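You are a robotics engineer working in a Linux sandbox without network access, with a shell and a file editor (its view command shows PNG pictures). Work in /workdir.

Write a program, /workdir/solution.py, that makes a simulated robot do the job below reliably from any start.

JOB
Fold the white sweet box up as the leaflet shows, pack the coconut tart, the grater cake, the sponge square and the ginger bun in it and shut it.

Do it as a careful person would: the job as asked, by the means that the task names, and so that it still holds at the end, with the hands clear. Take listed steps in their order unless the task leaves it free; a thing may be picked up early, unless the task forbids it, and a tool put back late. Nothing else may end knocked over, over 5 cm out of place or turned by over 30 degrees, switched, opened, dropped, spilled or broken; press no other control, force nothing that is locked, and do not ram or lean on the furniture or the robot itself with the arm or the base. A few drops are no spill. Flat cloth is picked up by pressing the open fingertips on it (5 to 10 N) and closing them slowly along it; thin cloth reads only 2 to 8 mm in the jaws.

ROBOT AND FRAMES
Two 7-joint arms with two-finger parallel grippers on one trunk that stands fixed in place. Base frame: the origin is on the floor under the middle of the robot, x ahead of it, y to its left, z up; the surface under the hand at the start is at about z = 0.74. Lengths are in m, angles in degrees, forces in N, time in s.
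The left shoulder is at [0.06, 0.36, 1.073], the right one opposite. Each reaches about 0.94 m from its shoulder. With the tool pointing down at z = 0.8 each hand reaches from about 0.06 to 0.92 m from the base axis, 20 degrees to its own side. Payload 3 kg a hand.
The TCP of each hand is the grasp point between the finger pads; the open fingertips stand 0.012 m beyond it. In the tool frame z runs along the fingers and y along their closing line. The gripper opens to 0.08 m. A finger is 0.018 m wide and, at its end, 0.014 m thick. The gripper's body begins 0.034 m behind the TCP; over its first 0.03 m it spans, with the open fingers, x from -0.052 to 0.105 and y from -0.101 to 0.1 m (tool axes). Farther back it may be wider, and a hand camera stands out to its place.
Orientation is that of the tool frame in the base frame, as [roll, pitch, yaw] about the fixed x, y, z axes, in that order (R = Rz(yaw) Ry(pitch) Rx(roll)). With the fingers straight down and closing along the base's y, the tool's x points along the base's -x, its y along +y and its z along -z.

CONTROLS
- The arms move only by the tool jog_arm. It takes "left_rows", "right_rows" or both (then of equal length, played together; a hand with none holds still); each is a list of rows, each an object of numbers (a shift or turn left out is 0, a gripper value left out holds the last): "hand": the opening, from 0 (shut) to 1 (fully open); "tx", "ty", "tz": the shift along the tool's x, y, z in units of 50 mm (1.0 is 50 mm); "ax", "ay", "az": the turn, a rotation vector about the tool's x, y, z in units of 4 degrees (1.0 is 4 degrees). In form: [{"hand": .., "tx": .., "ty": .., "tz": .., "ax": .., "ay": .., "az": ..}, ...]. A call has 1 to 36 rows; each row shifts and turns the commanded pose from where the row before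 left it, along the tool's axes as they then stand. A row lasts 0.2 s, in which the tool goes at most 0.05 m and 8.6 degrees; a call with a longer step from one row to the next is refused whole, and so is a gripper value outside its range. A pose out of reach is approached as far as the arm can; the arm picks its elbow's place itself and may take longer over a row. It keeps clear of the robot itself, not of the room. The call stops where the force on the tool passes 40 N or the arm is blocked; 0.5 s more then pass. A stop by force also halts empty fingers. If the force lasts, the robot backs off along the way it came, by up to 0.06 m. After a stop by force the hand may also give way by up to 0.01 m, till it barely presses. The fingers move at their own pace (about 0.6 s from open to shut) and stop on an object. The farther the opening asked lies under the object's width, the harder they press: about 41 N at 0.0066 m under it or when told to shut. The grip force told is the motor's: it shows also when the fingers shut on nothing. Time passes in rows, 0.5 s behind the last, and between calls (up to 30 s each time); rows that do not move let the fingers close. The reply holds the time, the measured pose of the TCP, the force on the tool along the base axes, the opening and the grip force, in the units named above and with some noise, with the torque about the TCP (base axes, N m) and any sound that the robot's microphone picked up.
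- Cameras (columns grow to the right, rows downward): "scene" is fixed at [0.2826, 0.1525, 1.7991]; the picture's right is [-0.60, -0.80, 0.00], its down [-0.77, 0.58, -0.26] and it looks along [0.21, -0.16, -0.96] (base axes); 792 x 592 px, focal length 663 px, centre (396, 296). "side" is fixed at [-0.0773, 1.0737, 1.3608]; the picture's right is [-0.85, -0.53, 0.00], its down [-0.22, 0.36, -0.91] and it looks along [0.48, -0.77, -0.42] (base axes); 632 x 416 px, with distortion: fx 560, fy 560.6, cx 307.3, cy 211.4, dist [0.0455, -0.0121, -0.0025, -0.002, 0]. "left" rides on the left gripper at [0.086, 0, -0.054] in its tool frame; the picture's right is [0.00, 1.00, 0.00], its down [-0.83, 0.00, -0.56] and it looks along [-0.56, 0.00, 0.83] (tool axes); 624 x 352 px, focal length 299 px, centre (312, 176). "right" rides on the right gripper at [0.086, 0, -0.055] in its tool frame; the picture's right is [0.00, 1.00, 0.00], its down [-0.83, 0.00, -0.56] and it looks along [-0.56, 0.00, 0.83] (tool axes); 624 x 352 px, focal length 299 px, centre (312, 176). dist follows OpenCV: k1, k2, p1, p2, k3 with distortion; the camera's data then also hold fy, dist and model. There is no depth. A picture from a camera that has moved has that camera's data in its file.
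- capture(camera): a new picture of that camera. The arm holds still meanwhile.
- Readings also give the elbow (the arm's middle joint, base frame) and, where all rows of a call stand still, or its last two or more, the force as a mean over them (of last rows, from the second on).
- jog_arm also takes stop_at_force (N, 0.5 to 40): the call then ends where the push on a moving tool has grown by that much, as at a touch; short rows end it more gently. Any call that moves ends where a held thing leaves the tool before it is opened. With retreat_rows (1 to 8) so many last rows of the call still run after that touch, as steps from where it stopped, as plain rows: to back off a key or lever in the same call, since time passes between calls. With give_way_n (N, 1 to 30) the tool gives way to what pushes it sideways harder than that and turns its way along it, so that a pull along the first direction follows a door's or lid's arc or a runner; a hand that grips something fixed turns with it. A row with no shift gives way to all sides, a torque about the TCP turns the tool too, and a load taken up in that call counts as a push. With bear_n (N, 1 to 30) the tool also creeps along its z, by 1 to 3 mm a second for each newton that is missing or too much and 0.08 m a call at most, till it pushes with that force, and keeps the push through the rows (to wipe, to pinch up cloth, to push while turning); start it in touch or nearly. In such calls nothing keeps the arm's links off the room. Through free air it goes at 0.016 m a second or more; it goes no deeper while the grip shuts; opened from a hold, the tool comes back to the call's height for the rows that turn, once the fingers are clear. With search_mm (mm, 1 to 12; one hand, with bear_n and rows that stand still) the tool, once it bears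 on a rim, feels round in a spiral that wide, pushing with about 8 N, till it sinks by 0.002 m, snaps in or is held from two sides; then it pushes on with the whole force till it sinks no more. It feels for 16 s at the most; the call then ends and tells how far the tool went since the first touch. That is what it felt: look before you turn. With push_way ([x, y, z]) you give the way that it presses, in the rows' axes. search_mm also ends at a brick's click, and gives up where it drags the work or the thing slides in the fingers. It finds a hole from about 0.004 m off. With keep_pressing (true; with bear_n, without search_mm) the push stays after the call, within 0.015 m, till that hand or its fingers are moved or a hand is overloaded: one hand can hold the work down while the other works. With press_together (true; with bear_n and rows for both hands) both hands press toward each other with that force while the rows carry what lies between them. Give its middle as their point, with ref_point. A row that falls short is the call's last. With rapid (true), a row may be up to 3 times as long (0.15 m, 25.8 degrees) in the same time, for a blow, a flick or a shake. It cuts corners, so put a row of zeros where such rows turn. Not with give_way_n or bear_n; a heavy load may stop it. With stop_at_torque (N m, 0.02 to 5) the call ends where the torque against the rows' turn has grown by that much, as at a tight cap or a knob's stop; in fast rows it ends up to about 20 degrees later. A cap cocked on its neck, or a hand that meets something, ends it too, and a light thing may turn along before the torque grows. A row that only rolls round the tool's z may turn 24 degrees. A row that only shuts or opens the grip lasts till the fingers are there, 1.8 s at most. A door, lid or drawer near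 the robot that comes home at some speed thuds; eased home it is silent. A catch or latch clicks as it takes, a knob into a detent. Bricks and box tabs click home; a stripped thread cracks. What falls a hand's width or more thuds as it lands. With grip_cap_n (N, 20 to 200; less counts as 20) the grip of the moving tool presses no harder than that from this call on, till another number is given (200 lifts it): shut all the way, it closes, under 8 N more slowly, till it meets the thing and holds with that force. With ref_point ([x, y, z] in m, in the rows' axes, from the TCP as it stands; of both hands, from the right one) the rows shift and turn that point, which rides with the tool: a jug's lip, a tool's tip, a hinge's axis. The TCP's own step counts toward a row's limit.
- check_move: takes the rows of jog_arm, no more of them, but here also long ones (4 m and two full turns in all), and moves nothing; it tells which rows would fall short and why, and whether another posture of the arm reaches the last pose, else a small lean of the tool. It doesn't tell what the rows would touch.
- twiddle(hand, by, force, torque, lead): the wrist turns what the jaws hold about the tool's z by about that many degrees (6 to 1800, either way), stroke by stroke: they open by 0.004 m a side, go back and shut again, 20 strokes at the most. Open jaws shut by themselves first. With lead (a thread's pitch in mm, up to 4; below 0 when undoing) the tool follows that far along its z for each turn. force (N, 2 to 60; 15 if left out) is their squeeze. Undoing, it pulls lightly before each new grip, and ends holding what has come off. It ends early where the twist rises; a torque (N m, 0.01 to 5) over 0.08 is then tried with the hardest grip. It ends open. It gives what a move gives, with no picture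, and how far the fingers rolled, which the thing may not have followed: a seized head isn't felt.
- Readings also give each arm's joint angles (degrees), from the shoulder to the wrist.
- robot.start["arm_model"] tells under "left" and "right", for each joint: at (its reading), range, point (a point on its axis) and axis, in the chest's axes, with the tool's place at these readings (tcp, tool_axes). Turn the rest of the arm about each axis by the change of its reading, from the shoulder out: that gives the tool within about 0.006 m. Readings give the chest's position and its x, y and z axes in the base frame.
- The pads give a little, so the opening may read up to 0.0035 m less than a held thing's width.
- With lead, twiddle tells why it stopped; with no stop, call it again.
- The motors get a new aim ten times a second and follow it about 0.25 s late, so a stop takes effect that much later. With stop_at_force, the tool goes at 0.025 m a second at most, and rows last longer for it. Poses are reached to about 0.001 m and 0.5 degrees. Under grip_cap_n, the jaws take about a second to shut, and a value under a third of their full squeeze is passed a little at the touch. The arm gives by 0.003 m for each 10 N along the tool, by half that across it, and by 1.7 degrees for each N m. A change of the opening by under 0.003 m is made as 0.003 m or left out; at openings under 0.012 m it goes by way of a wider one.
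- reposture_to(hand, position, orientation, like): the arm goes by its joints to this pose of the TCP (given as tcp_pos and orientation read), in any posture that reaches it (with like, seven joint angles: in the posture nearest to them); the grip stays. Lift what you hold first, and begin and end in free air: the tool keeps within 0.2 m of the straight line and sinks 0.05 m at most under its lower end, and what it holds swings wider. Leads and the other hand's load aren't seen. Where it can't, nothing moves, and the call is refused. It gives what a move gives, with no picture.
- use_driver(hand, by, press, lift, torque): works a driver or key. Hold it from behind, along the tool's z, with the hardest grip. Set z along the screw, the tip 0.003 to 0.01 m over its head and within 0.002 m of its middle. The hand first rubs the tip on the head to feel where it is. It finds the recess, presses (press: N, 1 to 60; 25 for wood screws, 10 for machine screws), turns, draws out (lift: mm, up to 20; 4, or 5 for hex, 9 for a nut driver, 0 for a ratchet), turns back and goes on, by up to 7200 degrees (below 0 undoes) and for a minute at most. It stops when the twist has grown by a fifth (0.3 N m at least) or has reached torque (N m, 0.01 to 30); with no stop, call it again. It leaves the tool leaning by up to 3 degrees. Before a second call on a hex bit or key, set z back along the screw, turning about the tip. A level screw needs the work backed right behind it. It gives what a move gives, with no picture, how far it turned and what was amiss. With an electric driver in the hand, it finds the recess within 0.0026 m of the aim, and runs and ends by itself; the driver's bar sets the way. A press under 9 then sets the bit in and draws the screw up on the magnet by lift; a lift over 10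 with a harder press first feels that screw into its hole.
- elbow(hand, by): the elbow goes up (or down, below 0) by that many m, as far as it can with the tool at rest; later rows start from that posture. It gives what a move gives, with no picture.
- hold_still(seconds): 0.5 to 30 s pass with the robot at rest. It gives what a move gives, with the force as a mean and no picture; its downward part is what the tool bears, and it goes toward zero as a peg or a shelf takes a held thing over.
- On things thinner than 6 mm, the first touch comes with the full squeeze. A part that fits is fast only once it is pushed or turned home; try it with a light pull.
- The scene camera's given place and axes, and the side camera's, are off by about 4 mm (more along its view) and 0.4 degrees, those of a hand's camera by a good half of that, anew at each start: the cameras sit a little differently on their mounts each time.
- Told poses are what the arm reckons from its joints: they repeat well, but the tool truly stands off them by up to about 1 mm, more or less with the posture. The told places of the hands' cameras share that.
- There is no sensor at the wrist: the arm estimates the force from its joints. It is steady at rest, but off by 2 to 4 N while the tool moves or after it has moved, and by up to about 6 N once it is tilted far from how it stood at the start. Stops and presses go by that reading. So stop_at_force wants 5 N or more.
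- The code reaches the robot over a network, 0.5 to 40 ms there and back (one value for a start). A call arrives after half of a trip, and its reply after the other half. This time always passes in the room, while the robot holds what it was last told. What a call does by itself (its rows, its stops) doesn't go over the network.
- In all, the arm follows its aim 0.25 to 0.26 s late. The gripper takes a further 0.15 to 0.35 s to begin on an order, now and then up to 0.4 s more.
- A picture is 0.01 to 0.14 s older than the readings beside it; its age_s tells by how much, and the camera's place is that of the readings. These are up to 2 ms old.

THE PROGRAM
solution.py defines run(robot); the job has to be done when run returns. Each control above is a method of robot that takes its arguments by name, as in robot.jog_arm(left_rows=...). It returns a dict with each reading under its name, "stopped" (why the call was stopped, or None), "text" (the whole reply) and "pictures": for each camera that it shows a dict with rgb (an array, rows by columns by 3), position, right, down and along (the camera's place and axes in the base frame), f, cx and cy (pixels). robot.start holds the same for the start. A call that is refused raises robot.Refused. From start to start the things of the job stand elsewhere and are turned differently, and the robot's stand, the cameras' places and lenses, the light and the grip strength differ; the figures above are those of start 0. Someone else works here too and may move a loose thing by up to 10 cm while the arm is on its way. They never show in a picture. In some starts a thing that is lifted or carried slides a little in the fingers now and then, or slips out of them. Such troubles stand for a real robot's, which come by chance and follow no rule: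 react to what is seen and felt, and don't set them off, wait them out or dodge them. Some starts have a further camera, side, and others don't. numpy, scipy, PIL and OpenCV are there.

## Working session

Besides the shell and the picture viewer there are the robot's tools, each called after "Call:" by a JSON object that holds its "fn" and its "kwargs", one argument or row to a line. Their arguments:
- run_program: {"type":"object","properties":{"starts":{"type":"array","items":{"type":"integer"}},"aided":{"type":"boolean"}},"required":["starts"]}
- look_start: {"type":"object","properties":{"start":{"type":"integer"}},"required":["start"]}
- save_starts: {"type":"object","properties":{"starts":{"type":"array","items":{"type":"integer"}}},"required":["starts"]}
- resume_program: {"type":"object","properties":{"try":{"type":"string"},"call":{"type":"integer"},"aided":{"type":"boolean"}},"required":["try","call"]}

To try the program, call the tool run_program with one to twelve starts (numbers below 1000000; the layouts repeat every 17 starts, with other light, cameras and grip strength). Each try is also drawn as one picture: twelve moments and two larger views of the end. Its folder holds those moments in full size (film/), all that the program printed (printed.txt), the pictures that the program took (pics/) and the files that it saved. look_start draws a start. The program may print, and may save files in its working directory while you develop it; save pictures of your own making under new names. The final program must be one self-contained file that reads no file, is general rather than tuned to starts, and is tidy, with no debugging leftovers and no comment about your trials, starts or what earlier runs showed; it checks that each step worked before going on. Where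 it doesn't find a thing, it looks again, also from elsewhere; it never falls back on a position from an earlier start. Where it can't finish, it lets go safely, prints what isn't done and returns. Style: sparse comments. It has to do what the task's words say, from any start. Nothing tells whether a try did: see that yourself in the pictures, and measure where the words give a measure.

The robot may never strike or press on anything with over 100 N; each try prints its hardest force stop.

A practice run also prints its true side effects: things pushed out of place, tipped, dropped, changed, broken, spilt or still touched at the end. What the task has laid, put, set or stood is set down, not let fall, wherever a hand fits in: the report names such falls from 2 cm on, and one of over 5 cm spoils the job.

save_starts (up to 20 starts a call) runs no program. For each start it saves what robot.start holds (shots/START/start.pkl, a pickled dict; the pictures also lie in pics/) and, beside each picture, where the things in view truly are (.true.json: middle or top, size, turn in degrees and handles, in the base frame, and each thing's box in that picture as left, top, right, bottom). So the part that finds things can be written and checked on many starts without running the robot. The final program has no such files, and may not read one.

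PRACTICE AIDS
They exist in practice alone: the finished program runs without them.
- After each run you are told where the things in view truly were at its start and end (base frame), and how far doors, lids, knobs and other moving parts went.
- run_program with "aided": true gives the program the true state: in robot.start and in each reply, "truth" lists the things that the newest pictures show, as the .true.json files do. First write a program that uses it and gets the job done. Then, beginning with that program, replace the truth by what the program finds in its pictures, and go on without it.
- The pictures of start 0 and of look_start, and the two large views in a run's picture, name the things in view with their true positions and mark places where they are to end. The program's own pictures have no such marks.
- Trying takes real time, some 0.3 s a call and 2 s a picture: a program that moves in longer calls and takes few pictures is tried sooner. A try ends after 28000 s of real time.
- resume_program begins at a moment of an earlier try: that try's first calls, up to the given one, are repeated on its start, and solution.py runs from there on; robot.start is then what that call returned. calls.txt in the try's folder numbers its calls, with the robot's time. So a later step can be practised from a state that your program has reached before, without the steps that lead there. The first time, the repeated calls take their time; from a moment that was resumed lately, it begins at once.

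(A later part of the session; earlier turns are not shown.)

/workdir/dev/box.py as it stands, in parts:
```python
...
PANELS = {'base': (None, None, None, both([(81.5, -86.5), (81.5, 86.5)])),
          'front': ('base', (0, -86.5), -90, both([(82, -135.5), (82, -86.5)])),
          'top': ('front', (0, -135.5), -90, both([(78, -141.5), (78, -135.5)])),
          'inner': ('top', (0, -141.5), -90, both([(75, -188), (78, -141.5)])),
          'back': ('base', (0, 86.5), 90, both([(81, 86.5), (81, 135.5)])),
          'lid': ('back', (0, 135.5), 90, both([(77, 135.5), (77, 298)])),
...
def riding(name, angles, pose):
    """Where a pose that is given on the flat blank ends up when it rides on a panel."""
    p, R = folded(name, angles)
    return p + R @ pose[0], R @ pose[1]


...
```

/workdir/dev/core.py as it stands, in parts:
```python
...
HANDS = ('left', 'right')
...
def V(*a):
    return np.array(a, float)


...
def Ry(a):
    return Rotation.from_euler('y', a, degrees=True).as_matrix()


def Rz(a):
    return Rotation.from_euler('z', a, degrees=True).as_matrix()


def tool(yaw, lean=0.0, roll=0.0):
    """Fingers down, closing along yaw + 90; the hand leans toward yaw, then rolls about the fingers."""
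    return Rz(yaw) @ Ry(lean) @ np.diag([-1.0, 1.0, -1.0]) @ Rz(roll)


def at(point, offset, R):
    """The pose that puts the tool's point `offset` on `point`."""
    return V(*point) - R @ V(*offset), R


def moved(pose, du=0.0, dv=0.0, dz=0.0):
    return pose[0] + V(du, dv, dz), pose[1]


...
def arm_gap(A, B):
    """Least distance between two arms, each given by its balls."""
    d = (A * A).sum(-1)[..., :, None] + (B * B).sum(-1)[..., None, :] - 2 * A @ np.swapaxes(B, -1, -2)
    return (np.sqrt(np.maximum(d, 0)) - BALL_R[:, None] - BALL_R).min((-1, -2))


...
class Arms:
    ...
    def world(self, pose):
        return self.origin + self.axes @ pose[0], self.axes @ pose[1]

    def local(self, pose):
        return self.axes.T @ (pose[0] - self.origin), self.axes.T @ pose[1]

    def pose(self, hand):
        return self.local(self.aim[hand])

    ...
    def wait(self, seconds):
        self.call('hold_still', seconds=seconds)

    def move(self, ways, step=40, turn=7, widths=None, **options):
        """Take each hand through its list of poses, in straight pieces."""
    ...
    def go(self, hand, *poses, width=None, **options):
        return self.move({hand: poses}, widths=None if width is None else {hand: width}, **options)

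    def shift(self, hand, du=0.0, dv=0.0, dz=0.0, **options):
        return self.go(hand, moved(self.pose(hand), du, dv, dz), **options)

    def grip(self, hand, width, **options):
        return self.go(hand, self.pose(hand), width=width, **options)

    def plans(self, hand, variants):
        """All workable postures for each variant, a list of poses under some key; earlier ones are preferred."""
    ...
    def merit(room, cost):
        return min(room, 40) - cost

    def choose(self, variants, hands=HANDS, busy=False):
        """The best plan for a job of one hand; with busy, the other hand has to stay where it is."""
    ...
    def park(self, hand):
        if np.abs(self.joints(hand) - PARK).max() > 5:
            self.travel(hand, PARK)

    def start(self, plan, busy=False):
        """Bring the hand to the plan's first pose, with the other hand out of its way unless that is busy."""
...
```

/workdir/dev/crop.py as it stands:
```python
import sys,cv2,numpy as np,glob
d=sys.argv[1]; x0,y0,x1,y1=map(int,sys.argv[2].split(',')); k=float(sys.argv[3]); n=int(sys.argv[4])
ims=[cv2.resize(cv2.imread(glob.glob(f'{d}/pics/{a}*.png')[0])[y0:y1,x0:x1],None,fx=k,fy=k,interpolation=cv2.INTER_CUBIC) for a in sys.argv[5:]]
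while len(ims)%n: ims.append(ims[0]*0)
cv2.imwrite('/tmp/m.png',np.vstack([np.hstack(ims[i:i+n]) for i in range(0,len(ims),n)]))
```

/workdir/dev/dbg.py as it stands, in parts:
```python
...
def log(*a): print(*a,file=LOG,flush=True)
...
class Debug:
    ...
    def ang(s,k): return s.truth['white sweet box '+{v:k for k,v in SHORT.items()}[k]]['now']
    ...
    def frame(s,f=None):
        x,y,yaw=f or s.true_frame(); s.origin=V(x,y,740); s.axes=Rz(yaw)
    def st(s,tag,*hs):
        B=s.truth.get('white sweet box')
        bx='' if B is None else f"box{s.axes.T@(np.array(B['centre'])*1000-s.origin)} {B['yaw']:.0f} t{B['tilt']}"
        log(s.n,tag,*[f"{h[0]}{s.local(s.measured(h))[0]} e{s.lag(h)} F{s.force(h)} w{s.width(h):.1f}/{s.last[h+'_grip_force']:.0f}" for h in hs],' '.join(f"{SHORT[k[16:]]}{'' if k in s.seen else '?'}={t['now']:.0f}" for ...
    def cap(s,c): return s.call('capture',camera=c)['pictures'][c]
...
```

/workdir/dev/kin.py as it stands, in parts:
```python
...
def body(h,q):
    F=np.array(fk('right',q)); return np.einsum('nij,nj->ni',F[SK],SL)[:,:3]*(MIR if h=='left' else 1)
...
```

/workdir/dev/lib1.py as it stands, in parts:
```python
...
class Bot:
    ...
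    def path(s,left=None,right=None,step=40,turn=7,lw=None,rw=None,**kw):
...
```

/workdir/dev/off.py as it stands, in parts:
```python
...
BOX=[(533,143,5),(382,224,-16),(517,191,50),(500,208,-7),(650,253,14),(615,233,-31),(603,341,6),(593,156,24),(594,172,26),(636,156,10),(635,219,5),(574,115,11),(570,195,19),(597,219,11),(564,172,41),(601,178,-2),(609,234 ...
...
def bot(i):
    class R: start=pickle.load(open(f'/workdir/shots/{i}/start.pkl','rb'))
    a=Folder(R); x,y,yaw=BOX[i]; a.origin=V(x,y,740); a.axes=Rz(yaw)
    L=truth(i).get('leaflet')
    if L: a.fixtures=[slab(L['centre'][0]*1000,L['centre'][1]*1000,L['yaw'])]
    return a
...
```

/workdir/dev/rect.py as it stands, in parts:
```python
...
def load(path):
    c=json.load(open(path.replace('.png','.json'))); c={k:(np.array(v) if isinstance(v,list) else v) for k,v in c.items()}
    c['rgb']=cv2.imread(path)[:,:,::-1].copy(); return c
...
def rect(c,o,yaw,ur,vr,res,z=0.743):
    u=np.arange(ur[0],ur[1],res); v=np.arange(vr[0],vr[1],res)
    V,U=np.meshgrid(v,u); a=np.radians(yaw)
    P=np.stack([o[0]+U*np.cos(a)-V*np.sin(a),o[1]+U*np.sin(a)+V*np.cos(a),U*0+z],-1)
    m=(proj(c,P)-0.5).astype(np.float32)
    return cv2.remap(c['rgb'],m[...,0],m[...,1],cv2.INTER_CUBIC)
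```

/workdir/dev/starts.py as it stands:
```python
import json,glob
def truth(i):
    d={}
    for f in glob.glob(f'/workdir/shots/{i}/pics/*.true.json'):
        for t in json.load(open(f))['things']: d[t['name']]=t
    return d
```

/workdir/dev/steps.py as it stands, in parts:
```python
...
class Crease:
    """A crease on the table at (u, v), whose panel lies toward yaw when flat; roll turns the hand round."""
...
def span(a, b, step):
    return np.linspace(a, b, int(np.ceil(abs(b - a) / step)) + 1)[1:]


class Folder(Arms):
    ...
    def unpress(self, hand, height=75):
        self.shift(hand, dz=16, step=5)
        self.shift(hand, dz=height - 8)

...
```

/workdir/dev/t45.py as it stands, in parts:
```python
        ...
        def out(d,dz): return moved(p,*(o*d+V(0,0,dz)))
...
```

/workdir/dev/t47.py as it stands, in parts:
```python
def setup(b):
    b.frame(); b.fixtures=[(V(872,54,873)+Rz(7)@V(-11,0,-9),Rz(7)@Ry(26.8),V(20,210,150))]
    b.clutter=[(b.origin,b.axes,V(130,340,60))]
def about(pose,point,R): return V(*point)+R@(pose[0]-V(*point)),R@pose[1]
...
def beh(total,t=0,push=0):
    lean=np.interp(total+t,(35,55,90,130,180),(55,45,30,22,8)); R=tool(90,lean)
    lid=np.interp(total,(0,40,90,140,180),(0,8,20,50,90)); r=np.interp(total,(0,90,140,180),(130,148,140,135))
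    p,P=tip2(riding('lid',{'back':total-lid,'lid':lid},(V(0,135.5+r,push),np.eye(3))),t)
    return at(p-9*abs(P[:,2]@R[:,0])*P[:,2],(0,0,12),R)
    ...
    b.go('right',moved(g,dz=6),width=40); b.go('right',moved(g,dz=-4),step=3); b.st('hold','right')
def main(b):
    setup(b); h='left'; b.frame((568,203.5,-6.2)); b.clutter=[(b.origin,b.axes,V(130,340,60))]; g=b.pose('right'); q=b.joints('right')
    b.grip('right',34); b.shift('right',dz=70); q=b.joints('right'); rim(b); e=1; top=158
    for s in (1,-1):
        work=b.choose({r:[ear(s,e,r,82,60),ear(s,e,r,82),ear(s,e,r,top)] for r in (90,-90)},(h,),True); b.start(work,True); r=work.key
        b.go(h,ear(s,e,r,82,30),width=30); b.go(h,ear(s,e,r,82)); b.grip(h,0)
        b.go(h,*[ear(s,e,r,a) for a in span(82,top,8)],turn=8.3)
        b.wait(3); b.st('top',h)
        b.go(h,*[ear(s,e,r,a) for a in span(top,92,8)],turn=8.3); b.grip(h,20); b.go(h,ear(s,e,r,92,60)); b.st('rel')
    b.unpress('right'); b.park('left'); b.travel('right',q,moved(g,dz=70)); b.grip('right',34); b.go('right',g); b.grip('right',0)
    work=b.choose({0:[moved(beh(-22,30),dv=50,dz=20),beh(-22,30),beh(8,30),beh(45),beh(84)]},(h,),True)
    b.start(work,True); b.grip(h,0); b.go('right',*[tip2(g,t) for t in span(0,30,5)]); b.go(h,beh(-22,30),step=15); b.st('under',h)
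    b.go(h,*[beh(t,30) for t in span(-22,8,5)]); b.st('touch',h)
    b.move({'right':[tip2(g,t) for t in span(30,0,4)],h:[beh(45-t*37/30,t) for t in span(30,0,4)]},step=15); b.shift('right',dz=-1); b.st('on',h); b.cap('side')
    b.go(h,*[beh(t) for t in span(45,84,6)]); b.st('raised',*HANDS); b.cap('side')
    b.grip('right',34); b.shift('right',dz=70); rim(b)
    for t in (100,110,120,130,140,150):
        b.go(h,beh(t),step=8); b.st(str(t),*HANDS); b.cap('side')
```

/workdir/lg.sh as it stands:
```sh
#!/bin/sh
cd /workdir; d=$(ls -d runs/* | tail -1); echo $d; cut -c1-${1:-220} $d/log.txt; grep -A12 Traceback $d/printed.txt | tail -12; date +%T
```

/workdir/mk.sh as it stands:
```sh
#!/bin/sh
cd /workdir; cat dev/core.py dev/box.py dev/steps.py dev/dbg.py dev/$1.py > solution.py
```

Call:
{"fn": "resume_program", "kwargs": {
  "try": "074_start3",
  "call": 273,
  "aided": true
}}

```text
start 3: the program ran to its end; ended at 499 s after 22 calls; force stops 1, the hardest at 47 N; side effects: sweet box front is still touched; sweet box roll is still touched; sweet box lid is still touched; picture: runs/075_start3/film.png
truly, at the start (base frame, m): white sweet box middle [0.5, 0.208, 0.741], turned -7.0 degrees; coconut tart middle [0.635, -0.133, 0.762], turned 162.0 degrees; white sweet box inside top [0.501, 0.21, 0.743], turned -7.0 degrees; grater cake middle [0.609, -0.211, 0.762], turned 166.0 degrees; sponge square middle [0.583, -0.288, 0.762], turned 157.0 degrees; ginger bun middle [0.557, -0.366, 0.762], turned 162.0 degrees; cooling board middle [0.596, -0.249, 0.746], turned 162.0 degrees; white sweet box right side middle [0.606, 0.195, 0.741], turned to 0.0 degrees (shut 90.0, open 0.0); white sweet box right back ear middle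 [0.62, 0.304, 0.741], turned to 0.0 degrees (shut 90.0, open 0.0); white sweet box right front ear middle [0.592, 0.083, 0.741], turned to -0.0 degrees (shut 90.0, open 0.0); leaflet middle [0.872, 0.054, 0.873], turned -83.0 degrees; white sweet box back wall middle [0.514, 0.318, 0.741], turned to -0.0 degrees (shut 90.0, open 0.0); white sweet box front wall middle [0.486, 0.098, 0.741], turned to -0.0 degrees (shut 90.0, open 0.0); white sweet box wall top middle [0.483, 0.07, 0.741], turned to -0.0 degrees (shut 90.0, open 0.0); white sweet box right lid wing middle [0.623, 0.415, 0.741], turned to 0.0 degrees (shut 90.0, open 0.0); white sweet box inner wall middle [0.48, 0.043, 0.741], turned to 0.0 degrees (shut 90.0, open 0.0)
truly, at the end (base frame, m): white sweet box middle [0.572, 0.202, 0.745], turned -7.0 degrees; coconut tart middle [0.635, -0.133, 0.762], turned 162.0 degrees; grater cake middle [0.609, -0.211, 0.762], turned 166.0 degrees; sponge square middle [0.583, -0.288, 0.762], turned 157.0 degrees; ginger bun middle [0.557, -0.366, 0.762], turned 162.0 degrees; white sweet box wall top middle [0.562, 0.117, 0.791], turned to 80.3 degrees (shut 90.0, open 0.0); white sweet box front wall middle [0.562, 0.115, 0.766], turned to 89.5 degrees (shut 90.0, open 0.0); white sweet box inner wall middle [0.563, 0.122, 0.768], turned to 98.8 degrees (shut 90.0, open 0.0); white sweet box lid flap middle [0.567, 0.158, 0.895], turned to 99.7 degrees (shut 90.0, open 0.0); white sweet box lid middle [0.575, 0.227, 0.855], turned to 42.2 degrees (shut 90.0, open 0.0); white sweet box left lid wing middle [0.489, 0.223, 0.845], turned to 63.4 degrees (shut 90.0, open 0.0); white sweet box right lid wing middle [0.658, 0.203, 0.845], turned to 63.5 degrees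 (shut 90.0, open 0.0); white sweet box left side middle [0.491, 0.21, 0.77], turned to 88.7 degrees (shut 90.0, open 0.0); white sweet box right side middle [0.654, 0.191, 0.77], turned to 88.7 degrees (shut 90.0, open 0.0); white sweet box back wall middle [0.582, 0.286, 0.773], turned to 90.9 degrees (shut 90.0, open 0.0); white sweet box left back ear middle [0.527, 0.285, 0.773], turned to 99.6 degrees (shut 90.0, open 0.0)
truly, parts that move: white sweet box right side turns from 90 (shut) to 0 (open) degrees: 0 at the start, 0 to 88.9 on the way, 88.7 at the end; white sweet box right back ear turns from 90 (shut) to 0 (open) degrees: 0 at the start, 0 to 154.1 on the way, 89.9 at the end; white sweet box right front ear turns from 90 (shut) to 0 (open) degrees: -0 at the start, -0 to 90.5 on the way, 89.8 at the end; white sweet box back wall turns from 90 (shut) to 0 (open) degrees: -0 at the start, -2.7 to 90.9 on the way, 90.9 at the end; white sweet box front wall turns from 90 (shut) to 0 (open) degrees: -0 at the start, -0 to 90.5 on the way, 89.5 at the end; white sweet box wall top turns from 90 (shut) to 0 (open) degrees: -0 at the start, -0 to 81.4 on the way, 80.3 at the end; white sweet box right lid wing turns from 90 (shut) to 0 (open) degrees: 0 at the start, 0 to 69.3 on the way, 63.5 at the end; white sweet box inner wall turns from 90 (shut) to 0 (open) degrees: 0 at the start, 0 to 99.4 on the way, 98.8 at the end
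```

```bash
cd /workdir && ./lg.sh 260 | sed -E 's/([LR][FS]|WT|IW|FW)\??=[0-9]* //g'; ls runs/075*/pics | grep png | xargs;  python dev/crop.py runs/075_start3 130,130,340,340 2 3 $(ls runs/075*/pics | grep png | tail -6 | cut -c1-3)
```

```text
runs/075_start3
2 98 l[ -0.1  94.9 205.6] e[-0.1  0.3  0.1] F[2.4 1.7 1.3] w0.0/33 r[  0.2 -83.4  39.3] e[-0.1 -0.   0. ] F[3.8 1.9 4.7] w9.2/44 FL=100 LID=10 RW=69 LW=69 box[-0.1  0.5  2. ] -6 t0
3 rest FL=100 RW=69 LW=69 box[-1.   0.4  2. ] -6 t0
4 rest FL=100 RW=69 LW=69 box[-1.   0.4  2. ] -6 t0
6 plan right 0 room 73/99 [ 38.  34.   6. 108.  62.  22. -98.]
10 hold r[  0.3 -94.7  60.7] e[0.3 0.2 3.9] F[-0.1  0.3 10.3] w40.3/0 FL=100 RW=69 LW=69 box[-1.   0.4  1. ] -6 t0
12 100 l[ -0.6  89.1 204.5] e[-0.6  0.4 -0.4] F[3.1 0.8 1.5] w0.0/33 r[  0.3 -94.7  60.6] e[0.3 0.2 3.8] F[-1.1  0.6 10.7] w40.3/1 FL=100 LID=7 RW=69 LW=69 box[-0.1  0.5  1. ] -6 t0
14 110 l[  0.1  59.7 199.3] e[ 0.1 -0.1  0.4] F[2.3 1.6 0.7] w0.0/33 r[  0.5 -94.9  60.6] e[ 0.5 -0.   3.8] F[-0.9 -0.1 10.4] w40.3/0 FL=100 LID=15 RW=69 LW=69 box[-0.1  0.5  2. ] -6 t0
16 120 l[ -0.3  32.7 187.9] e[-0.3  0.2 -0.5] F[2.3 1.6 1.2] w0.0/32 r[  0.5 -94.9  60.6] e[ 0.5 -0.   3.8] F[-0.9  0.1 10.3] w40.3/1 FL=100 LID=27 RW=69 LW=69 box[-0.1  0.5  2. ] -6 t1
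18 130 l[ -0.4   8.2 173.8] e[-0.4  0.4  0.1] F[2.  3.  1.3] w0.0/32 r[  0.5 -94.8  60.6] e[0.5 0.1 3.8] F[-0.4  0.1 10.1] w40.3/0 FL=100 LID=38 RW=69 LW=69 box[-0.1  0.5  2. ] -6 t1
20 140 l[  1.3  -7.  169.4] e[ 1.3  6.8 14. ] F[-5.9 16.4 30.2] w0.0/33 r[  1.3 -96.5  60.4] e[ 1.3 -1.6  3.6] F[ 0.1 -1.4  7.7] w40.3/0 FL=100 LID=42 RW=67 LW=66 box[ 1.  -0.4  5. ] -6 t2
22 jog_arm TEXT [] STOP stopped in row 2 (left hand): the force on the tool passed its limit at 47 N (the readings are from after the stop); the commanded pose is now the measured one
TROUBLE stopped in row 2 (left hand): the force on the tool passed its limit at 47 N (the readings are from after the stop); the commanded pose is now the measured one
22 halt l[  2.8  -7.1 168.8] e[0. 0. 0.] F[-1.3  3.2  4.9] w0.7/0 r[  2.9 -97.4  61.3] e[ 2.9 -2.5  4.5] F[ 2.2 -0.1  0.7] w40.3/1 FL=100 LID=42 RW=64 LW=63 box[ 4.1 -1.1  5. ] -7 t2
09:06:15
331_side.png 340_side.png 342_side.png 344_side.png 347_side.png 349_side.png
```

View /tmp/m.png

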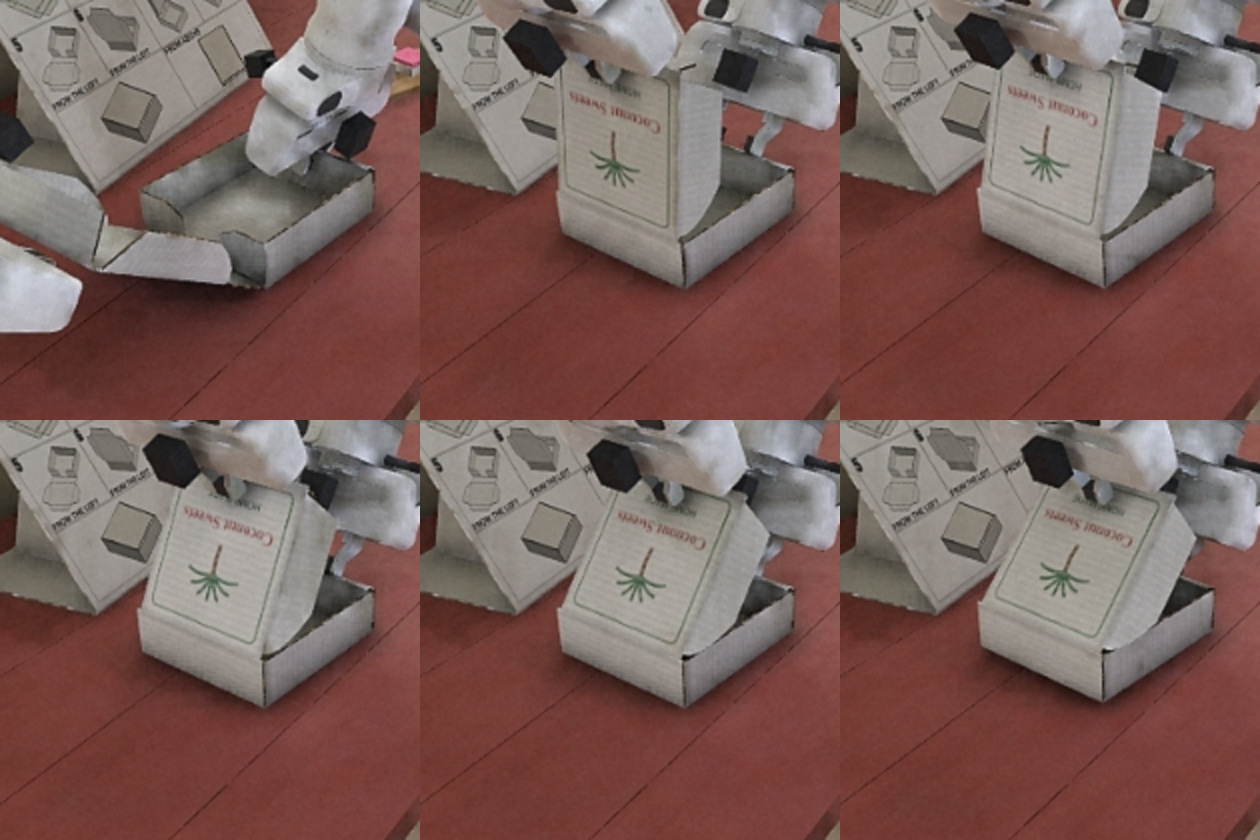

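```bash
cd /workdir && cat > /tmp/o2.py <<'E'
exec(open('/workdir/dev/off.py').read())
def cheek(s,bw,lid,u,lean,roll,yaw=0,r=143,d=28):
    p,_=riding('lid',{'back':bw,'lid':lid},(V(0,135.5+r,1.5+d),np.eye(3)))
    R=tool(90-90*s,lean,roll)
    return at(p+V(s*u,0,-4),(9*(1 if roll==0 else -1),0,12),R)
def ways(s): return {(lean,roll):[moved(cheek(s,46,20,110,lean,roll),dz=30),cheek(s,46,20,77,lean,roll),cheek(s,80,40,77,lean,roll),cheek(s,88,72,77,lean,roll)] for lean in (15,25,5) for roll in (180,0)}
def both_(b,sl):
    best=None
    A=[p for p in b.plans('left',ways(sl)) if p.room>0]; B=[p for p in b.plans('right',ways(-sl)) if p.room>0]
    for a in A:
        for c in B:
            room=min(a.room,c.room)
            if best and room<=best[0]: continue
            ia=np.linspace(0,len(a.body)-1,5).round().astype(int); ic=np.linspace(0,len(c.body)-1,5).round().astype(int)
            room=min(room,arm_gap(a.body[ia],c.body[ic]).min()-10)
            if not best or room>best[0]: best=(room,a.key,c.key)
    return best
for i in range(17):
    b=bot(i); print(i,BOX[i],[ (lambda r: r and (round(r[0]),r[1],r[2]))(both_(b,s)) for s in (1,-1)],flush=True)
E
python /tmp/o2.py
```

```text
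0 (533, 143, 5) [(77, (25, 180), (15, 180)), None]
1 (382, 224, -16) [None, None]
2 (517, 191, 50) [(100, (25, 180), (25, 180)), None]
3 (500, 208, -7) [(40, (15, 180), (25, 0)), None]
4 (650, 253, 14) [None, None]
5 (615, 233, -31) [None, None]
6 (603, 341, 6) [None, None]
7 (593, 156, 24) [(63, (25, 0), (25, 180)), None]
8 (594, 172, 26) [(100, (25, 180), (25, 180)), None]
9 (636, 156, 10) [(77, (15, 180), (25, 180)), None]
10 (635, 219, 5) [None, None]
11 (574, 115, 11) [(100, (25, 180), (25, 180)), None]
12 (570, 195, 19) [(84, (15, 180), (25, 180)), None]
13 (597, 219, 11) [(65, (15, 180), (25, 180)), None]
14 (564, 172, 41) [(100, (25, 180), (25, 180)), None]
15 (601, 178, -2) [(27, (15, 180), (25, 180)), None]
16 (609, 234, -19) [None, None]
```

```bash
cd /workdir && python - <<'E'
s=open('dev/t47.py').read()
a=s.index('def main(')
s=s[:a]+'''def cheek(s,bw,lid,u,lean,roll,r=143,d=28):
    p,_=riding('lid',{'back':bw,'lid':lid},(V(0,135.5+r,1.5+d),np.eye(3)))
    return at(p+V(s*u,0,-4),(9*(1 if roll==0 else -1),0,12),tool(90-90*s,lean,roll))
def both_(b,ways):
    best=None
    A=[p for p in b.plans('left',ways(1)) if p.room>0]; B=[p for p in b.plans('right',ways(-1)) if p.room>0]
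    for a in A:
        for c in B:
            room=min(a.room,c.room)
            ia=np.linspace(0,len(a.body)-1,5).round().astype(int); ic=np.linspace(0,len(c.body)-1,5).round().astype(int)
            room=min(room,arm_gap(a.body[ia],c.body[ic]).min()-10); m=b.merit(room,a.cost+c.cost)
            if not best or m>best[0]: best=(m,a,c); a.shared=room
    return best[1:]
def main(b):
    setup(b); h='left'; b.frame((568,203.5,-6.2)); b.clutter=[(b.origin,b.axes,V(130,340,60)),(b.origin+b.axes@V(0,150,100),b.axes,V(100,80,110))]
    b.aim['right']=b.world(moved(b.pose('right'),dz=-4))
    b.wait(3); b.go(h,*[beh(t) for t in span(130,50,8)]); b.st('rest'); b.shift(h,dv=50,dz=60); b.unpress('right'); b.park('left')
    g=Crease(0,-83.5,-90,50,0).pose(0,26,0); T=lambda p: moved(about(p,(0,0,0),Rz(26)),5,-35)
    hold=b.choose({0:[moved(g,dz=70),g,T(g)]},('right',),True); b.start(hold,True); b.grip('right',34); b.go('right',g); b.grip('right',0)
    b.go('right',moved(g,dz=6),moved(T(g),dz=6),T(g),step=15,turn=4); b.grip('right',34); b.shift('right',dz=70); b.cap('side'); b.frame(); b.st('moved')
    b.clutter=[(b.origin,b.axes,V(90,90,60)),(b.origin+b.axes@V(0,150,100),b.axes,V(100,80,110))]
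    lid=b.ang('LID'); p=b.local((1000*V(*b.truth['white sweet box lid']['pivot']),np.eye(3)))[0]; bw=np.degrees(np.arctan2(p[2]-1.5,p[1]-86.5)); log('rest',bw,lid)
    L,R=both_(b,lambda s:{(lean,roll):[moved(cheek(s,bw,lid,115,lean,roll),dz=40),cheek(s,bw,lid,77,lean,roll),cheek(s,80,40,77,lean,roll),cheek(s,88,72,77,lean,roll)] for lean in (15,25) for roll in (180,0)})
    b.start(R); b.start(L,True)
    def P(bw,lid,u): return {'left':cheek(1,bw,lid,u,*L.key),'right':cheek(-1,bw,lid,u,*R.key)}
    def mv(*ps,**k): b.move({h:[p[h] for p in ps] for h in HANDS},**k)
    mv(P(bw,lid,115),widths={'left':0,'right':0}); mv(P(bw,lid,76),step=6); b.st('squeeze',*HANDS); b.cap('side')
    for x,y in ((62,28),(75,36),(82,46),(86,58),(88,72)):
        mv(P(x,y,76),step=8); b.cap('side'); b.st(f'{x},{y}',*HANDS)
    mv(P(88,72,100),step=8); b.st('free',*HANDS); b.cap('side'); b.wait(5); b.st('5s')
'''
open('dev/t49.py','w').write(s)
E
./mk.sh t49
```

```text
(no output)
```

Call:
{"fn": "resume_program", "kwargs": {
  "try": "075_start3",
  "call": 291,
  "aided": true
}}

```text
start 3: the program ran to its end; ended at 554 s after 34 calls; force stops 0; side effects: none; picture: runs/076_start3/film.png
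truly, at the start (base frame, m): white sweet box middle [0.5, 0.208, 0.741], turned -7.0 degrees; coconut tart middle [0.635, -0.133, 0.762], turned 162.0 degrees; white sweet box inside top [0.501, 0.21, 0.743], turned -7.0 degrees; grater cake middle [0.609, -0.211, 0.762], turned 166.0 degrees; sponge square middle [0.583, -0.288, 0.762], turned 157.0 degrees; ginger bun middle [0.557, -0.366, 0.762], turned 162.0 degrees; cooling board middle [0.596, -0.249, 0.746], turned 162.0 degrees; white sweet box right side middle [0.606, 0.195, 0.741], turned to 0.0 degrees (shut 90.0, open 0.0); white sweet box right back ear middle [0.62, 0.304, 0.741], turned to 0.0 degrees (shut 90.0, open 0.0); white sweet box right front ear middle [0.592, 0.083, 0.741], turned to -0.0 degrees (shut 90.0, open 0.0); leaflet middle [0.872, 0.054, 0.873], turned -83.0 degrees; white sweet box back wall middle [0.514, 0.318, 0.741], turned to -0.0 degrees (shut 90.0, open 0.0); white sweet box front wall middle [0.486, 0.098, 0.741], turned to -0.0 degrees (shut 90.0, open 0.0); white sweet box wall top middle [0.483, 0.07, 0.741], turned to -0.0 degrees (shut 90.0, open 0.0); white sweet box right lid wing middle [0.623, 0.415, 0.741], turned to 0.0 degrees (shut 90.0, open 0.0); white sweet box inner wall middle [0.48, 0.043, 0.741], turned to 0.0 degrees (shut 90.0, open 0.0)
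truly, at the end (base frame, m): white sweet box middle [0.57, 0.168, 0.741], turned 20.0 degrees; coconut tart middle [0.635, -0.133, 0.762], turned 162.0 degrees; white sweet box inside top [0.569, 0.169, 0.743], turned 20.0 degrees; grater cake middle [0.609, -0.211, 0.762], turned 166.0 degrees; sponge square middle [0.583, -0.288, 0.762], turned 157.0 degrees; ginger bun middle [0.557, -0.366, 0.762], turned 162.0 degrees; white sweet box right side middle [0.647, 0.195, 0.766], turned to 88.8 degrees (shut 90.0, open 0.0); white sweet box left side middle [0.493, 0.14, 0.766], turned to 89.1 degrees (shut 90.0, open 0.0); white sweet box left front ear middle [0.548, 0.072, 0.766], turned to 89.6 degrees (shut 90.0, open 0.0); white sweet box wall top middle [0.598, 0.089, 0.791], turned to 81.7 degrees (shut 90.0, open 0.0); white sweet box inner wall middle [0.597, 0.093, 0.767], turned to 97.4 degrees (shut 90.0, open 0.0); white sweet box front wall middle [0.599, 0.086, 0.766], turned to 89.5 degrees (shut 90.0, open 0.0); white sweet box right back ear middle [0.593, 0.264, 0.767], turned to 90.0 degrees (shut 90.0, open 0.0); white sweet box left back ear middle [0.491, 0.228, 0.766], turned to 90.6 degrees (shut 90.0, open 0.0); leaflet middle [0.872, 0.054, 0.873], turned -83.0 degrees; white sweet box back wall middle [0.534, 0.268, 0.756], turned to 36.3 degrees (shut 90.0, open 0.0)
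truly, parts that move: white sweet box right side turns from 90 (shut) to 0 (open) degrees: 0 at the start, 0 to 88.9 on the way, 88.8 at the end; white sweet box right back ear turns from 90 (shut) to 0 (open) degrees: 0 at the start, 0 to 90.1 on the way, 90 at the end; white sweet box right front ear turns from 90 (shut) to 0 (open) degrees: -0 at the start, -0 to 89.8 on the way, 89.6 at the end; white sweet box back wall turns from 90 (shut) to 0 (open) degrees: -0 at the start, -0 to 43.8 on the way, 36.3 at the end; white sweet box front wall turns from 90 (shut) to 0 (open) degrees: -0 at the start, -0 to 90.3 on the way, 89.5 at the end; white sweet box wall top turns from 90 (shut) to 0 (open) degrees: -0 at the start, -0 to 81.8 on the way, 81.7 at the end; white sweet box right lid wing turns from 90 (shut) to 0 (open) degrees: 0 at the start, 0 to 70.8 on the way, 69.5 at the end; white sweet box inner wall turns from 90 (shut) to 0 (open) degrees: 0 at the start, 0 to 99.2 on the way, 97.4 at the end
```

```bash
cd /workdir && ./lg.sh 260 | sed -E 's/([LR][BFS]|WT|IW|FW)\??=[0-9]* //g'; python dev/crop.py runs/076_start3 110,110,350,330 1.3 4 $(ls runs/076*/pics | grep png | tail -8 | cut -c1-3)
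```

```text
runs/076_start3
2 rest FL=100 LID=17 RW=69 LW=69 box[-0.1  0.5  1. ] -6 t0
6 plan right 0 room 76/99 [  43.   41.    1.   93.   -1.   47. -129.]
14 moved FL?=100 LID=17 RW?=69 LW?=69 BW=43 box[0. 0. 1.] 20 t0
rest 43.26720641839595 16.8
14 plan right (15, 180) room 110/99 [ 65.  32.  -1.  92. -14.  45.  54.]
17 plan left (15, 180) room 48/48 [ -40.   25.   41.  107.  -12.   68. -154.]
20 squeeze l[ 88.  170.1 178.5] e[0.2 0.9 0.3] F[2.  2.  0.4] w0.0/33 r[-87.6 168.4 179.3] e[ 0.2 -0.8  1.1] F[ 1.2  1.6 -0.5] w0.0/32 FL=100 LID=14 RW=71 LW=70 BW=36 box[0. 0. 1.] 20 t0
23 62,28 l[ 87.7  82.2 193.1] e[-0.1  0.7  0.1] F[2.2 1.4 0.8] w0.0/33 r[-87.8  81.5 193.8] e[-0.  -0.   0.8] F[ 2.3  2.4 -0.9] w0.0/32 FL=100 LID=14 RW=70 LW=69 BW=36 box[0. 0. 1.] 20 t0
25 75,36 l[ 88.3  21.5 177.6] e[ 0.5 -0.3  0. ] F[ 1.7 -0.2 -0.2] w0.0/32 r[-88.3  21.8 178.3] e[-0.5  0.   0.7] F[3.3 2.9 0.3] w0.0/32 FL?=100 LID=14 RW=70 LW=69 BW?=36 box[0. 0. 1.] 20 t0
27 82,46 l[ 88.4 -16.2 151.1] e[0.6 0.5 0.4] F[ 2.1 -0.1 -0.2] w0.0/33 r[-88.2 -15.9 151. ] e[-0.4  0.9  0.3] F[1.7 0.5 1.5] w0.0/32 FL?=100 LID?=14 RW=70 LW=69 BW?=36 box[0. 0. 1.] 20 t0
29 86,58 l[ 88.9 -41.7 117.3] e[1.1 0.5 0.3] F[2.7 1.8 1.1] w0.0/33 r[-88.  -41.9 117.2] e[-0.2  0.4  0.2] F[1.5 2.1 0.3] w0.0/32 FL?=100 LID?=14 RW=70 LW?=69 BW=36 box[0. 0. 1.] 20 t0
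31 88,72 l[ 88.9 -55.2  78.5] e[1.1 0.5 0.2] F[1.2 0.5 2. ] w0.0/33 r[-89.2 -56.   79. ] e[-1.4 -0.2  0.7] F[2.5 0.5 1.2] w0.0/32 FL?=100 LID?=14 RW?=70 LW?=69 BW=36 box[0. 0. 1.] 20 t0
32 free l[112.1 -55.3  78.8] e[0.3 0.4 0.5] F[ 0.8 -0.3  1.9] w0.0/33 r[-112.6  -56.1   79.5] e[-0.8 -0.4  1.2] F[4.  1.8 0.2] w0.0/32 FL?=100 LID?=14 RW?=70 LW?=69 BW=36 box[0. 0. 1.] 20 t0
34 5s FL?=100 LID?=14 RW?=70 LW?=69 BW=36 box[0. 0. 1.] 20 t0
09:10:44
```

View /tmp/m.png

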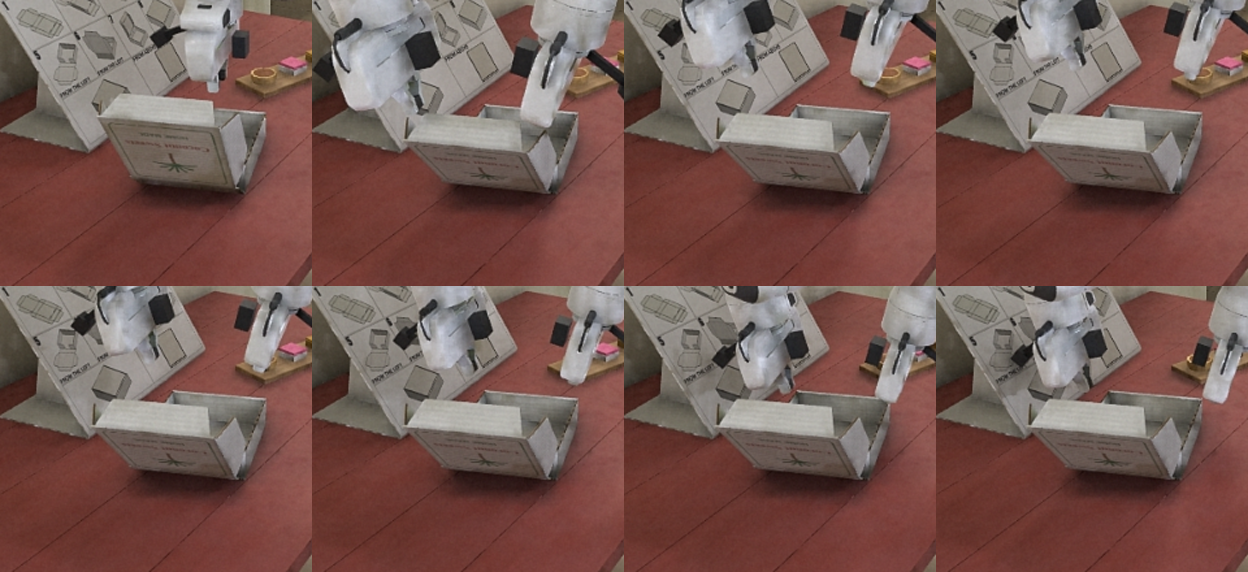

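```bash
cd /workdir && cat dev/rect.py dev/starts.py; ls shots/3 shots/3/pics; python - <<'E'
import pickle
s=pickle.load(open('/workdir/shots/3/start.pkl','rb'))
print(s.keys()); print({k:(v if k!='rgb' else v.shape) for k,v in s['pictures']['left'].items()}); print({k:(v if k!='rgb' else v.shape) for k,v in s['pictures']['side'].items()})
E
```

```text
import numpy as np, cv2, json, sys
def load(path):
    c=json.load(open(path.replace('.png','.json'))); c={k:(np.array(v) if isinstance(v,list) else v) for k,v in c.items()}
    c['rgb']=cv2.imread(path)[:,:,::-1].copy(); return c
def proj(c,P):
    d=P-c['position']; z=d@c['along']; x=d@c['right']/z; y=d@c['down']/z
    if 'dist' in c:
        k1,k2,p1,p2,k3=c['dist']; r=x*x+y*y; g=1+k1*r+k2*r*r+k3*r**3
        x,y=x*g+2*p1*x*y+p2*(r+2*x*x),y*g+p1*(r+2*y*y)+2*p2*x*y
    return np.stack([c['f']*x+c['cx'],c.get('fy',c['f'])*y+c['cy']],-1)
def rect(c,o,yaw,ur,vr,res,z=0.743):
    u=np.arange(ur[0],ur[1],res); v=np.arange(vr[0],vr[1],res)
    V,U=np.meshgrid(v,u); a=np.radians(yaw)
    P=np.stack([o[0]+U*np.cos(a)-V*np.sin(a),o[1]+U*np.sin(a)+V*np.cos(a),U*0+z],-1)
    m=(proj(c,P)-0.5).astype(np.float32)
    return cv2.remap(c['rgb'],m[...,0],m[...,1],cv2.INTER_CUBIC)
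import json,glob
def truth(i):
    d={}
    for f in glob.glob(f'/workdir/shots/{i}/pics/*.true.json'):
        for t in json.load(open(f))['things']: d[t['name']]=t
    return d
shots/3:
pics
start.pkl

shots/3/pics:
000_left.json
000_left.png
000_left.true.json
000_right.json
000_right.png
000_right.true.json
000_scene.json
000_scene.png
000_scene.true.json
000_side.json
000_side.png
000_side.true.json
dict_keys(['stopped', 'text', 't', 'left_tcp_pos', 'left_orientation', 'left_ft_force', 'left_ft_torque', 'left_width', 'left_grip_force', 'left_joint angles', 'left_elbow', 'right_tcp_pos', 'right_orientation', 'right_ft_force', 'right_ft_torque', 'right_width', 'right_grip_force', 'right_joint angles', 'right_elbow', 'chest position', 'chest axes', 'pictures', 'arm_model'])
{'position': array([0.5555, 0.1988, 1.1317]), 'right': array([ 4.e-04,  1.e+00, -3.e-04]), 'down': array([ 8.280e-01, -2.000e-04,  5.607e-01]), 'along': array([ 5.607e-01, -5.000e-04, -8.280e-01]), 'f': 299.1, 'cx': 312.0, 'cy': 176.0, 'age_s': 0.015, 'rgb': (352, 624, 3)}
{'position': array([0.0658, 0.8707, 1.2652]), 'right': array([-0.8619, -0.5071,  0.    ]), 'down': array([-0.242 ,  0.4113, -0.8788]), 'along': array([ 0.4456, -0.7574, -0.4772]), 'f': 468.0, 'cx': 307.3, 'cy': 211.4, 'fy': 468.5, 'dist': array([ 0.0455, -0.0121, -0.0025, -0.002 ,  0.    ]), 'model': 'radial', 'age_s': 0.039, 'rgb': (416, 632, 3)}
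```

```bash
cd /workdir && cat > dev/t50.py <<'E'
import pickle
def main(b):
    b.frame((500.2,208,-7.3)); b.fixtures=[(V(872,54,873)+Rz(7)@V(-11,0,-9),Rz(7)@Ry(26.8),V(20,210,150))]
    b.clutter=[(b.origin,b.axes,V(130,340,50))]; out=[]
    for u,v,z in ((0,260,230),(0,110,230),(0,-120,230),(60,235,150)):
        R=tool(0,34); p=at((u-20,v,z),(86,0,-54),R)
        plan=b.choose({0:[p]}); b.start(plan); b.grip(plan.hand,80); b.wait(0.5); out.append(b.cap(plan.hand))
    pickle.dump(out,open('views.pkl','wb'))
E
./mk.sh t50
```

```text
(no output)
```

Call:
{"fn": "run_program", "kwargs": {
  "starts": [3],
  "aided": true
}}

```text
start 3: the program ran to its end; ended at 14 s after 16 calls; force stops 0; side effects: none; picture: runs/077_start3/film.png
truly, at the start (base frame, m): white sweet box middle [0.5, 0.208, 0.741], turned -7.0 degrees; coconut tart middle [0.635, -0.133, 0.762], turned 162.0 degrees; white sweet box inside top [0.501, 0.21, 0.743], turned -7.0 degrees; grater cake middle [0.609, -0.211, 0.762], turned 166.0 degrees; sponge square middle [0.583, -0.288, 0.762], turned 157.0 degrees; ginger bun middle [0.557, -0.366, 0.762], turned 162.0 degrees; cooling board middle [0.596, -0.249, 0.746], turned 162.0 degrees; white sweet box right side middle [0.606, 0.195, 0.741], turned to 0.0 degrees (shut 90.0, open 0.0); white sweet box right back ear middle [0.62, 0.304, 0.741], turned to 0.0 degrees (shut 90.0, open 0.0); white sweet box right front ear middle [0.592, 0.083, 0.741], turned to -0.0 degrees (shut 90.0, open 0.0); leaflet middle [0.872, 0.054, 0.873], turned -83.0 degrees; white sweet box back wall middle [0.514, 0.318, 0.741], turned to -0.0 degrees (shut 90.0, open 0.0); white sweet box front wall middle [0.486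, 0.098, 0.741], turned to -0.0 degrees (shut 90.0, open 0.0); white sweet box wall top middle [0.483, 0.07, 0.741], turned to -0.0 degrees (shut 90.0, open 0.0); white sweet box right lid wing middle [0.623, 0.415, 0.741], turned to 0.0 degrees (shut 90.0, open 0.0); white sweet box inner wall middle [0.48, 0.043, 0.741], turned to 0.0 degrees (shut 90.0, open 0.0)
truly, at the end (base frame, m): white sweet box middle [0.5, 0.208, 0.741], turned -7.0 degrees; coconut tart middle [0.635, -0.133, 0.762], turned 162.0 degrees; white sweet box inside top [0.501, 0.21, 0.743], turned -7.0 degrees; grater cake middle [0.609, -0.211, 0.762], turned 166.0 degrees; sponge square middle [0.583, -0.288, 0.762], turned 157.0 degrees; ginger bun middle [0.557, -0.366, 0.762], turned 162.0 degrees; white sweet box right lid wing middle [0.623, 0.415, 0.741], turned to 0.0 degrees (shut 90.0, open 0.0); white sweet box lid middle [0.528, 0.423, 0.741], turned to 0.0 degrees (shut 90.0, open 0.0); white sweet box lid flap middle [0.541, 0.524, 0.741], turned to 0.0 degrees (shut 90.0, open 0.0); white sweet box right back ear middle [0.62, 0.304, 0.741], turned to 0.0 degrees (shut 90.0, open 0.0); white sweet box back wall middle [0.514, 0.318, 0.741], turned to -0.0 degrees (shut 90.0, open 0.0); white sweet box left lid wing middle [0.433, 0.439, 0.741], turned to 0.0 degrees (shut 90.0, open 0.0); white sweet box left back ear middle [0.409, 0.331, 0.741], turned to 0.0 degrees (shut 90.0, open 0.0); white sweet box right side middle [0.606, 0.195, 0.741], turned to 0.0 degrees (shut 90.0, open 0.0); cooling board middle [0.596, -0.249, 0.746], turned 162.0 degrees; white sweet box left side middle [0.395, 0.221, 0.741], turned to 0.0 degrees (shut 90.0, open 0.0)
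truly, parts that move: white sweet box right side turns from 90 (shut) to 0 (open) degrees: 0 at the start, 0 to 0 on the way, 0 at the end; white sweet box right back ear turns from 90 (shut) to 0 (open) degrees: 0 at the start, 0 to 0 on the way, 0 at the end; white sweet box right front ear turns from 90 (shut) to 0 (open) degrees: -0 at the start, -0 to -0 on the way, -0 at the end; white sweet box back wall turns from 90 (shut) to 0 (open) degrees: -0 at the start, -0 to -0 on the way, -0 at the end; white sweet box front wall turns from 90 (shut) to 0 (open) degrees: -0 at the start, -0 to -0 on the way, -0 at the end; white sweet box wall top turns from 90 (shut) to 0 (open) degrees: -0 at the start, -0 to -0 on the way, -0 at the end; white sweet box right lid wing turns from 90 (shut) to 0 (open) degrees: 0 at the start, 0 to 0 on the way, 0 at the end; white sweet box inner wall turns from 90 (shut) to 0 (open) degrees: 0 at the start, 0 to 0 on the way, 0 at the end
```

```bash
cd /workdir && ./lg.sh; cat > /tmp/r.py <<'E'
import sys,pickle,glob; sys.path.insert(0,'/workdir/dev')
from rect import *
exec(open('/workdir/dev/core.py').read()); exec(open("/workdir/dev/box.py").read())
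d=sorted(glob.glob('/workdir/runs/*'))[-1]
vs=pickle.load(open(d+'/views.pkl','rb')); ims=[]
for c,vr in zip(vs,((180,350),(50,220),(-205,-35))):
    im=rect(c,(.5002,.208),-7.3,(-.14,.14),(vr[0]/1000,vr[1]/1000),.0004).copy()
    for n,(_,_,_,o) in PANELS.items():
        for u,v in o: cv2.circle(im,(int((v-vr[0])/.4),int((u+140)/.4)),2,(0,255,0),-1)
    ims.append(im[:700,:425])
cv2.imwrite('/tmp/m.png',np.hstack(ims[::-1])[:,:,::-1])
E
python /tmp/r.py
```

```text
runs/077_start3
0 plan left 0 room 151/99 [ -4.  27.  -5. 109.  -7.  77. -13.]
4 plan left 0 room 151/99 [  4.  24.   2. 114.  -2.  76.  -0.]
8 plan left 0 room 151/99 [ 20.  29.   9. 106.   8.  77.  17.]
12 plan left 0 room 71/99 [ -3.  43.  -3.  95.  -5.  75. -10.]
09:12:48
```

View /tmp/m.png

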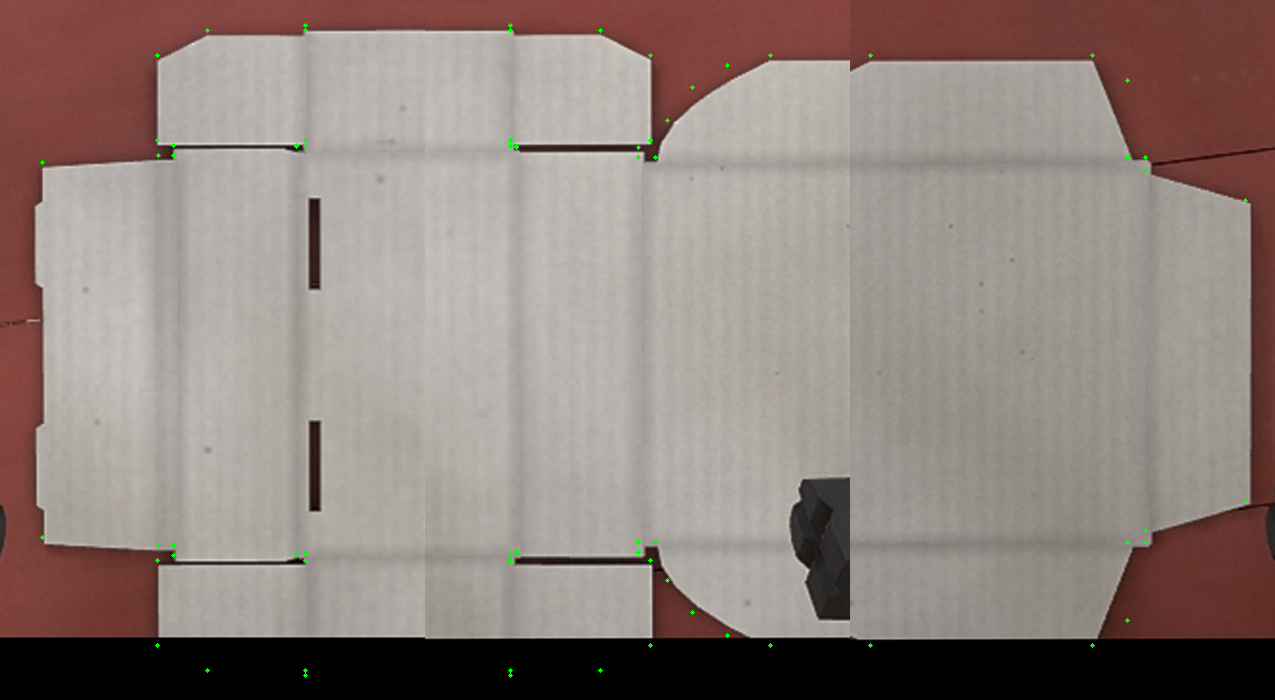

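```bash
cd /workdir && sed -i 's/^WING = .*/WING = [(77, 142), (85, 144), (92, 149), (100, 157), (110, 172), (118, 187), (118, 277), (77, 291)]/' dev/box.py && python - <<'E'
s=open('dev/t49.py').read()
s=s.replace('r=143,d=28','r=118,d=27')
a=s.index("    setup(b); h='left'; b.frame((568"); c=s.index("    b.clutter=[(b.origin,b.axes,V(90,90,60))")
s=s[:a]+"    setup(b); b.frame((570,167.7,20))\n"+s[c:]
a=s.index("    lid=b.ang"); c=s.index("    L,R=both_")
s=s[:a]+"    lid=17; bw=43\n"+s[c:]
s=s.replace("mv(P(bw,lid,76),step=6);","mv(P(bw,lid,96)); mv(P(bw,lid,86),step=3); b.st('half',*HANDS); mv(P(bw,lid,76),step=3);")
open('dev/t51.py','w').write(s)
E
./mk.sh t51
```

```text
(no output)
```

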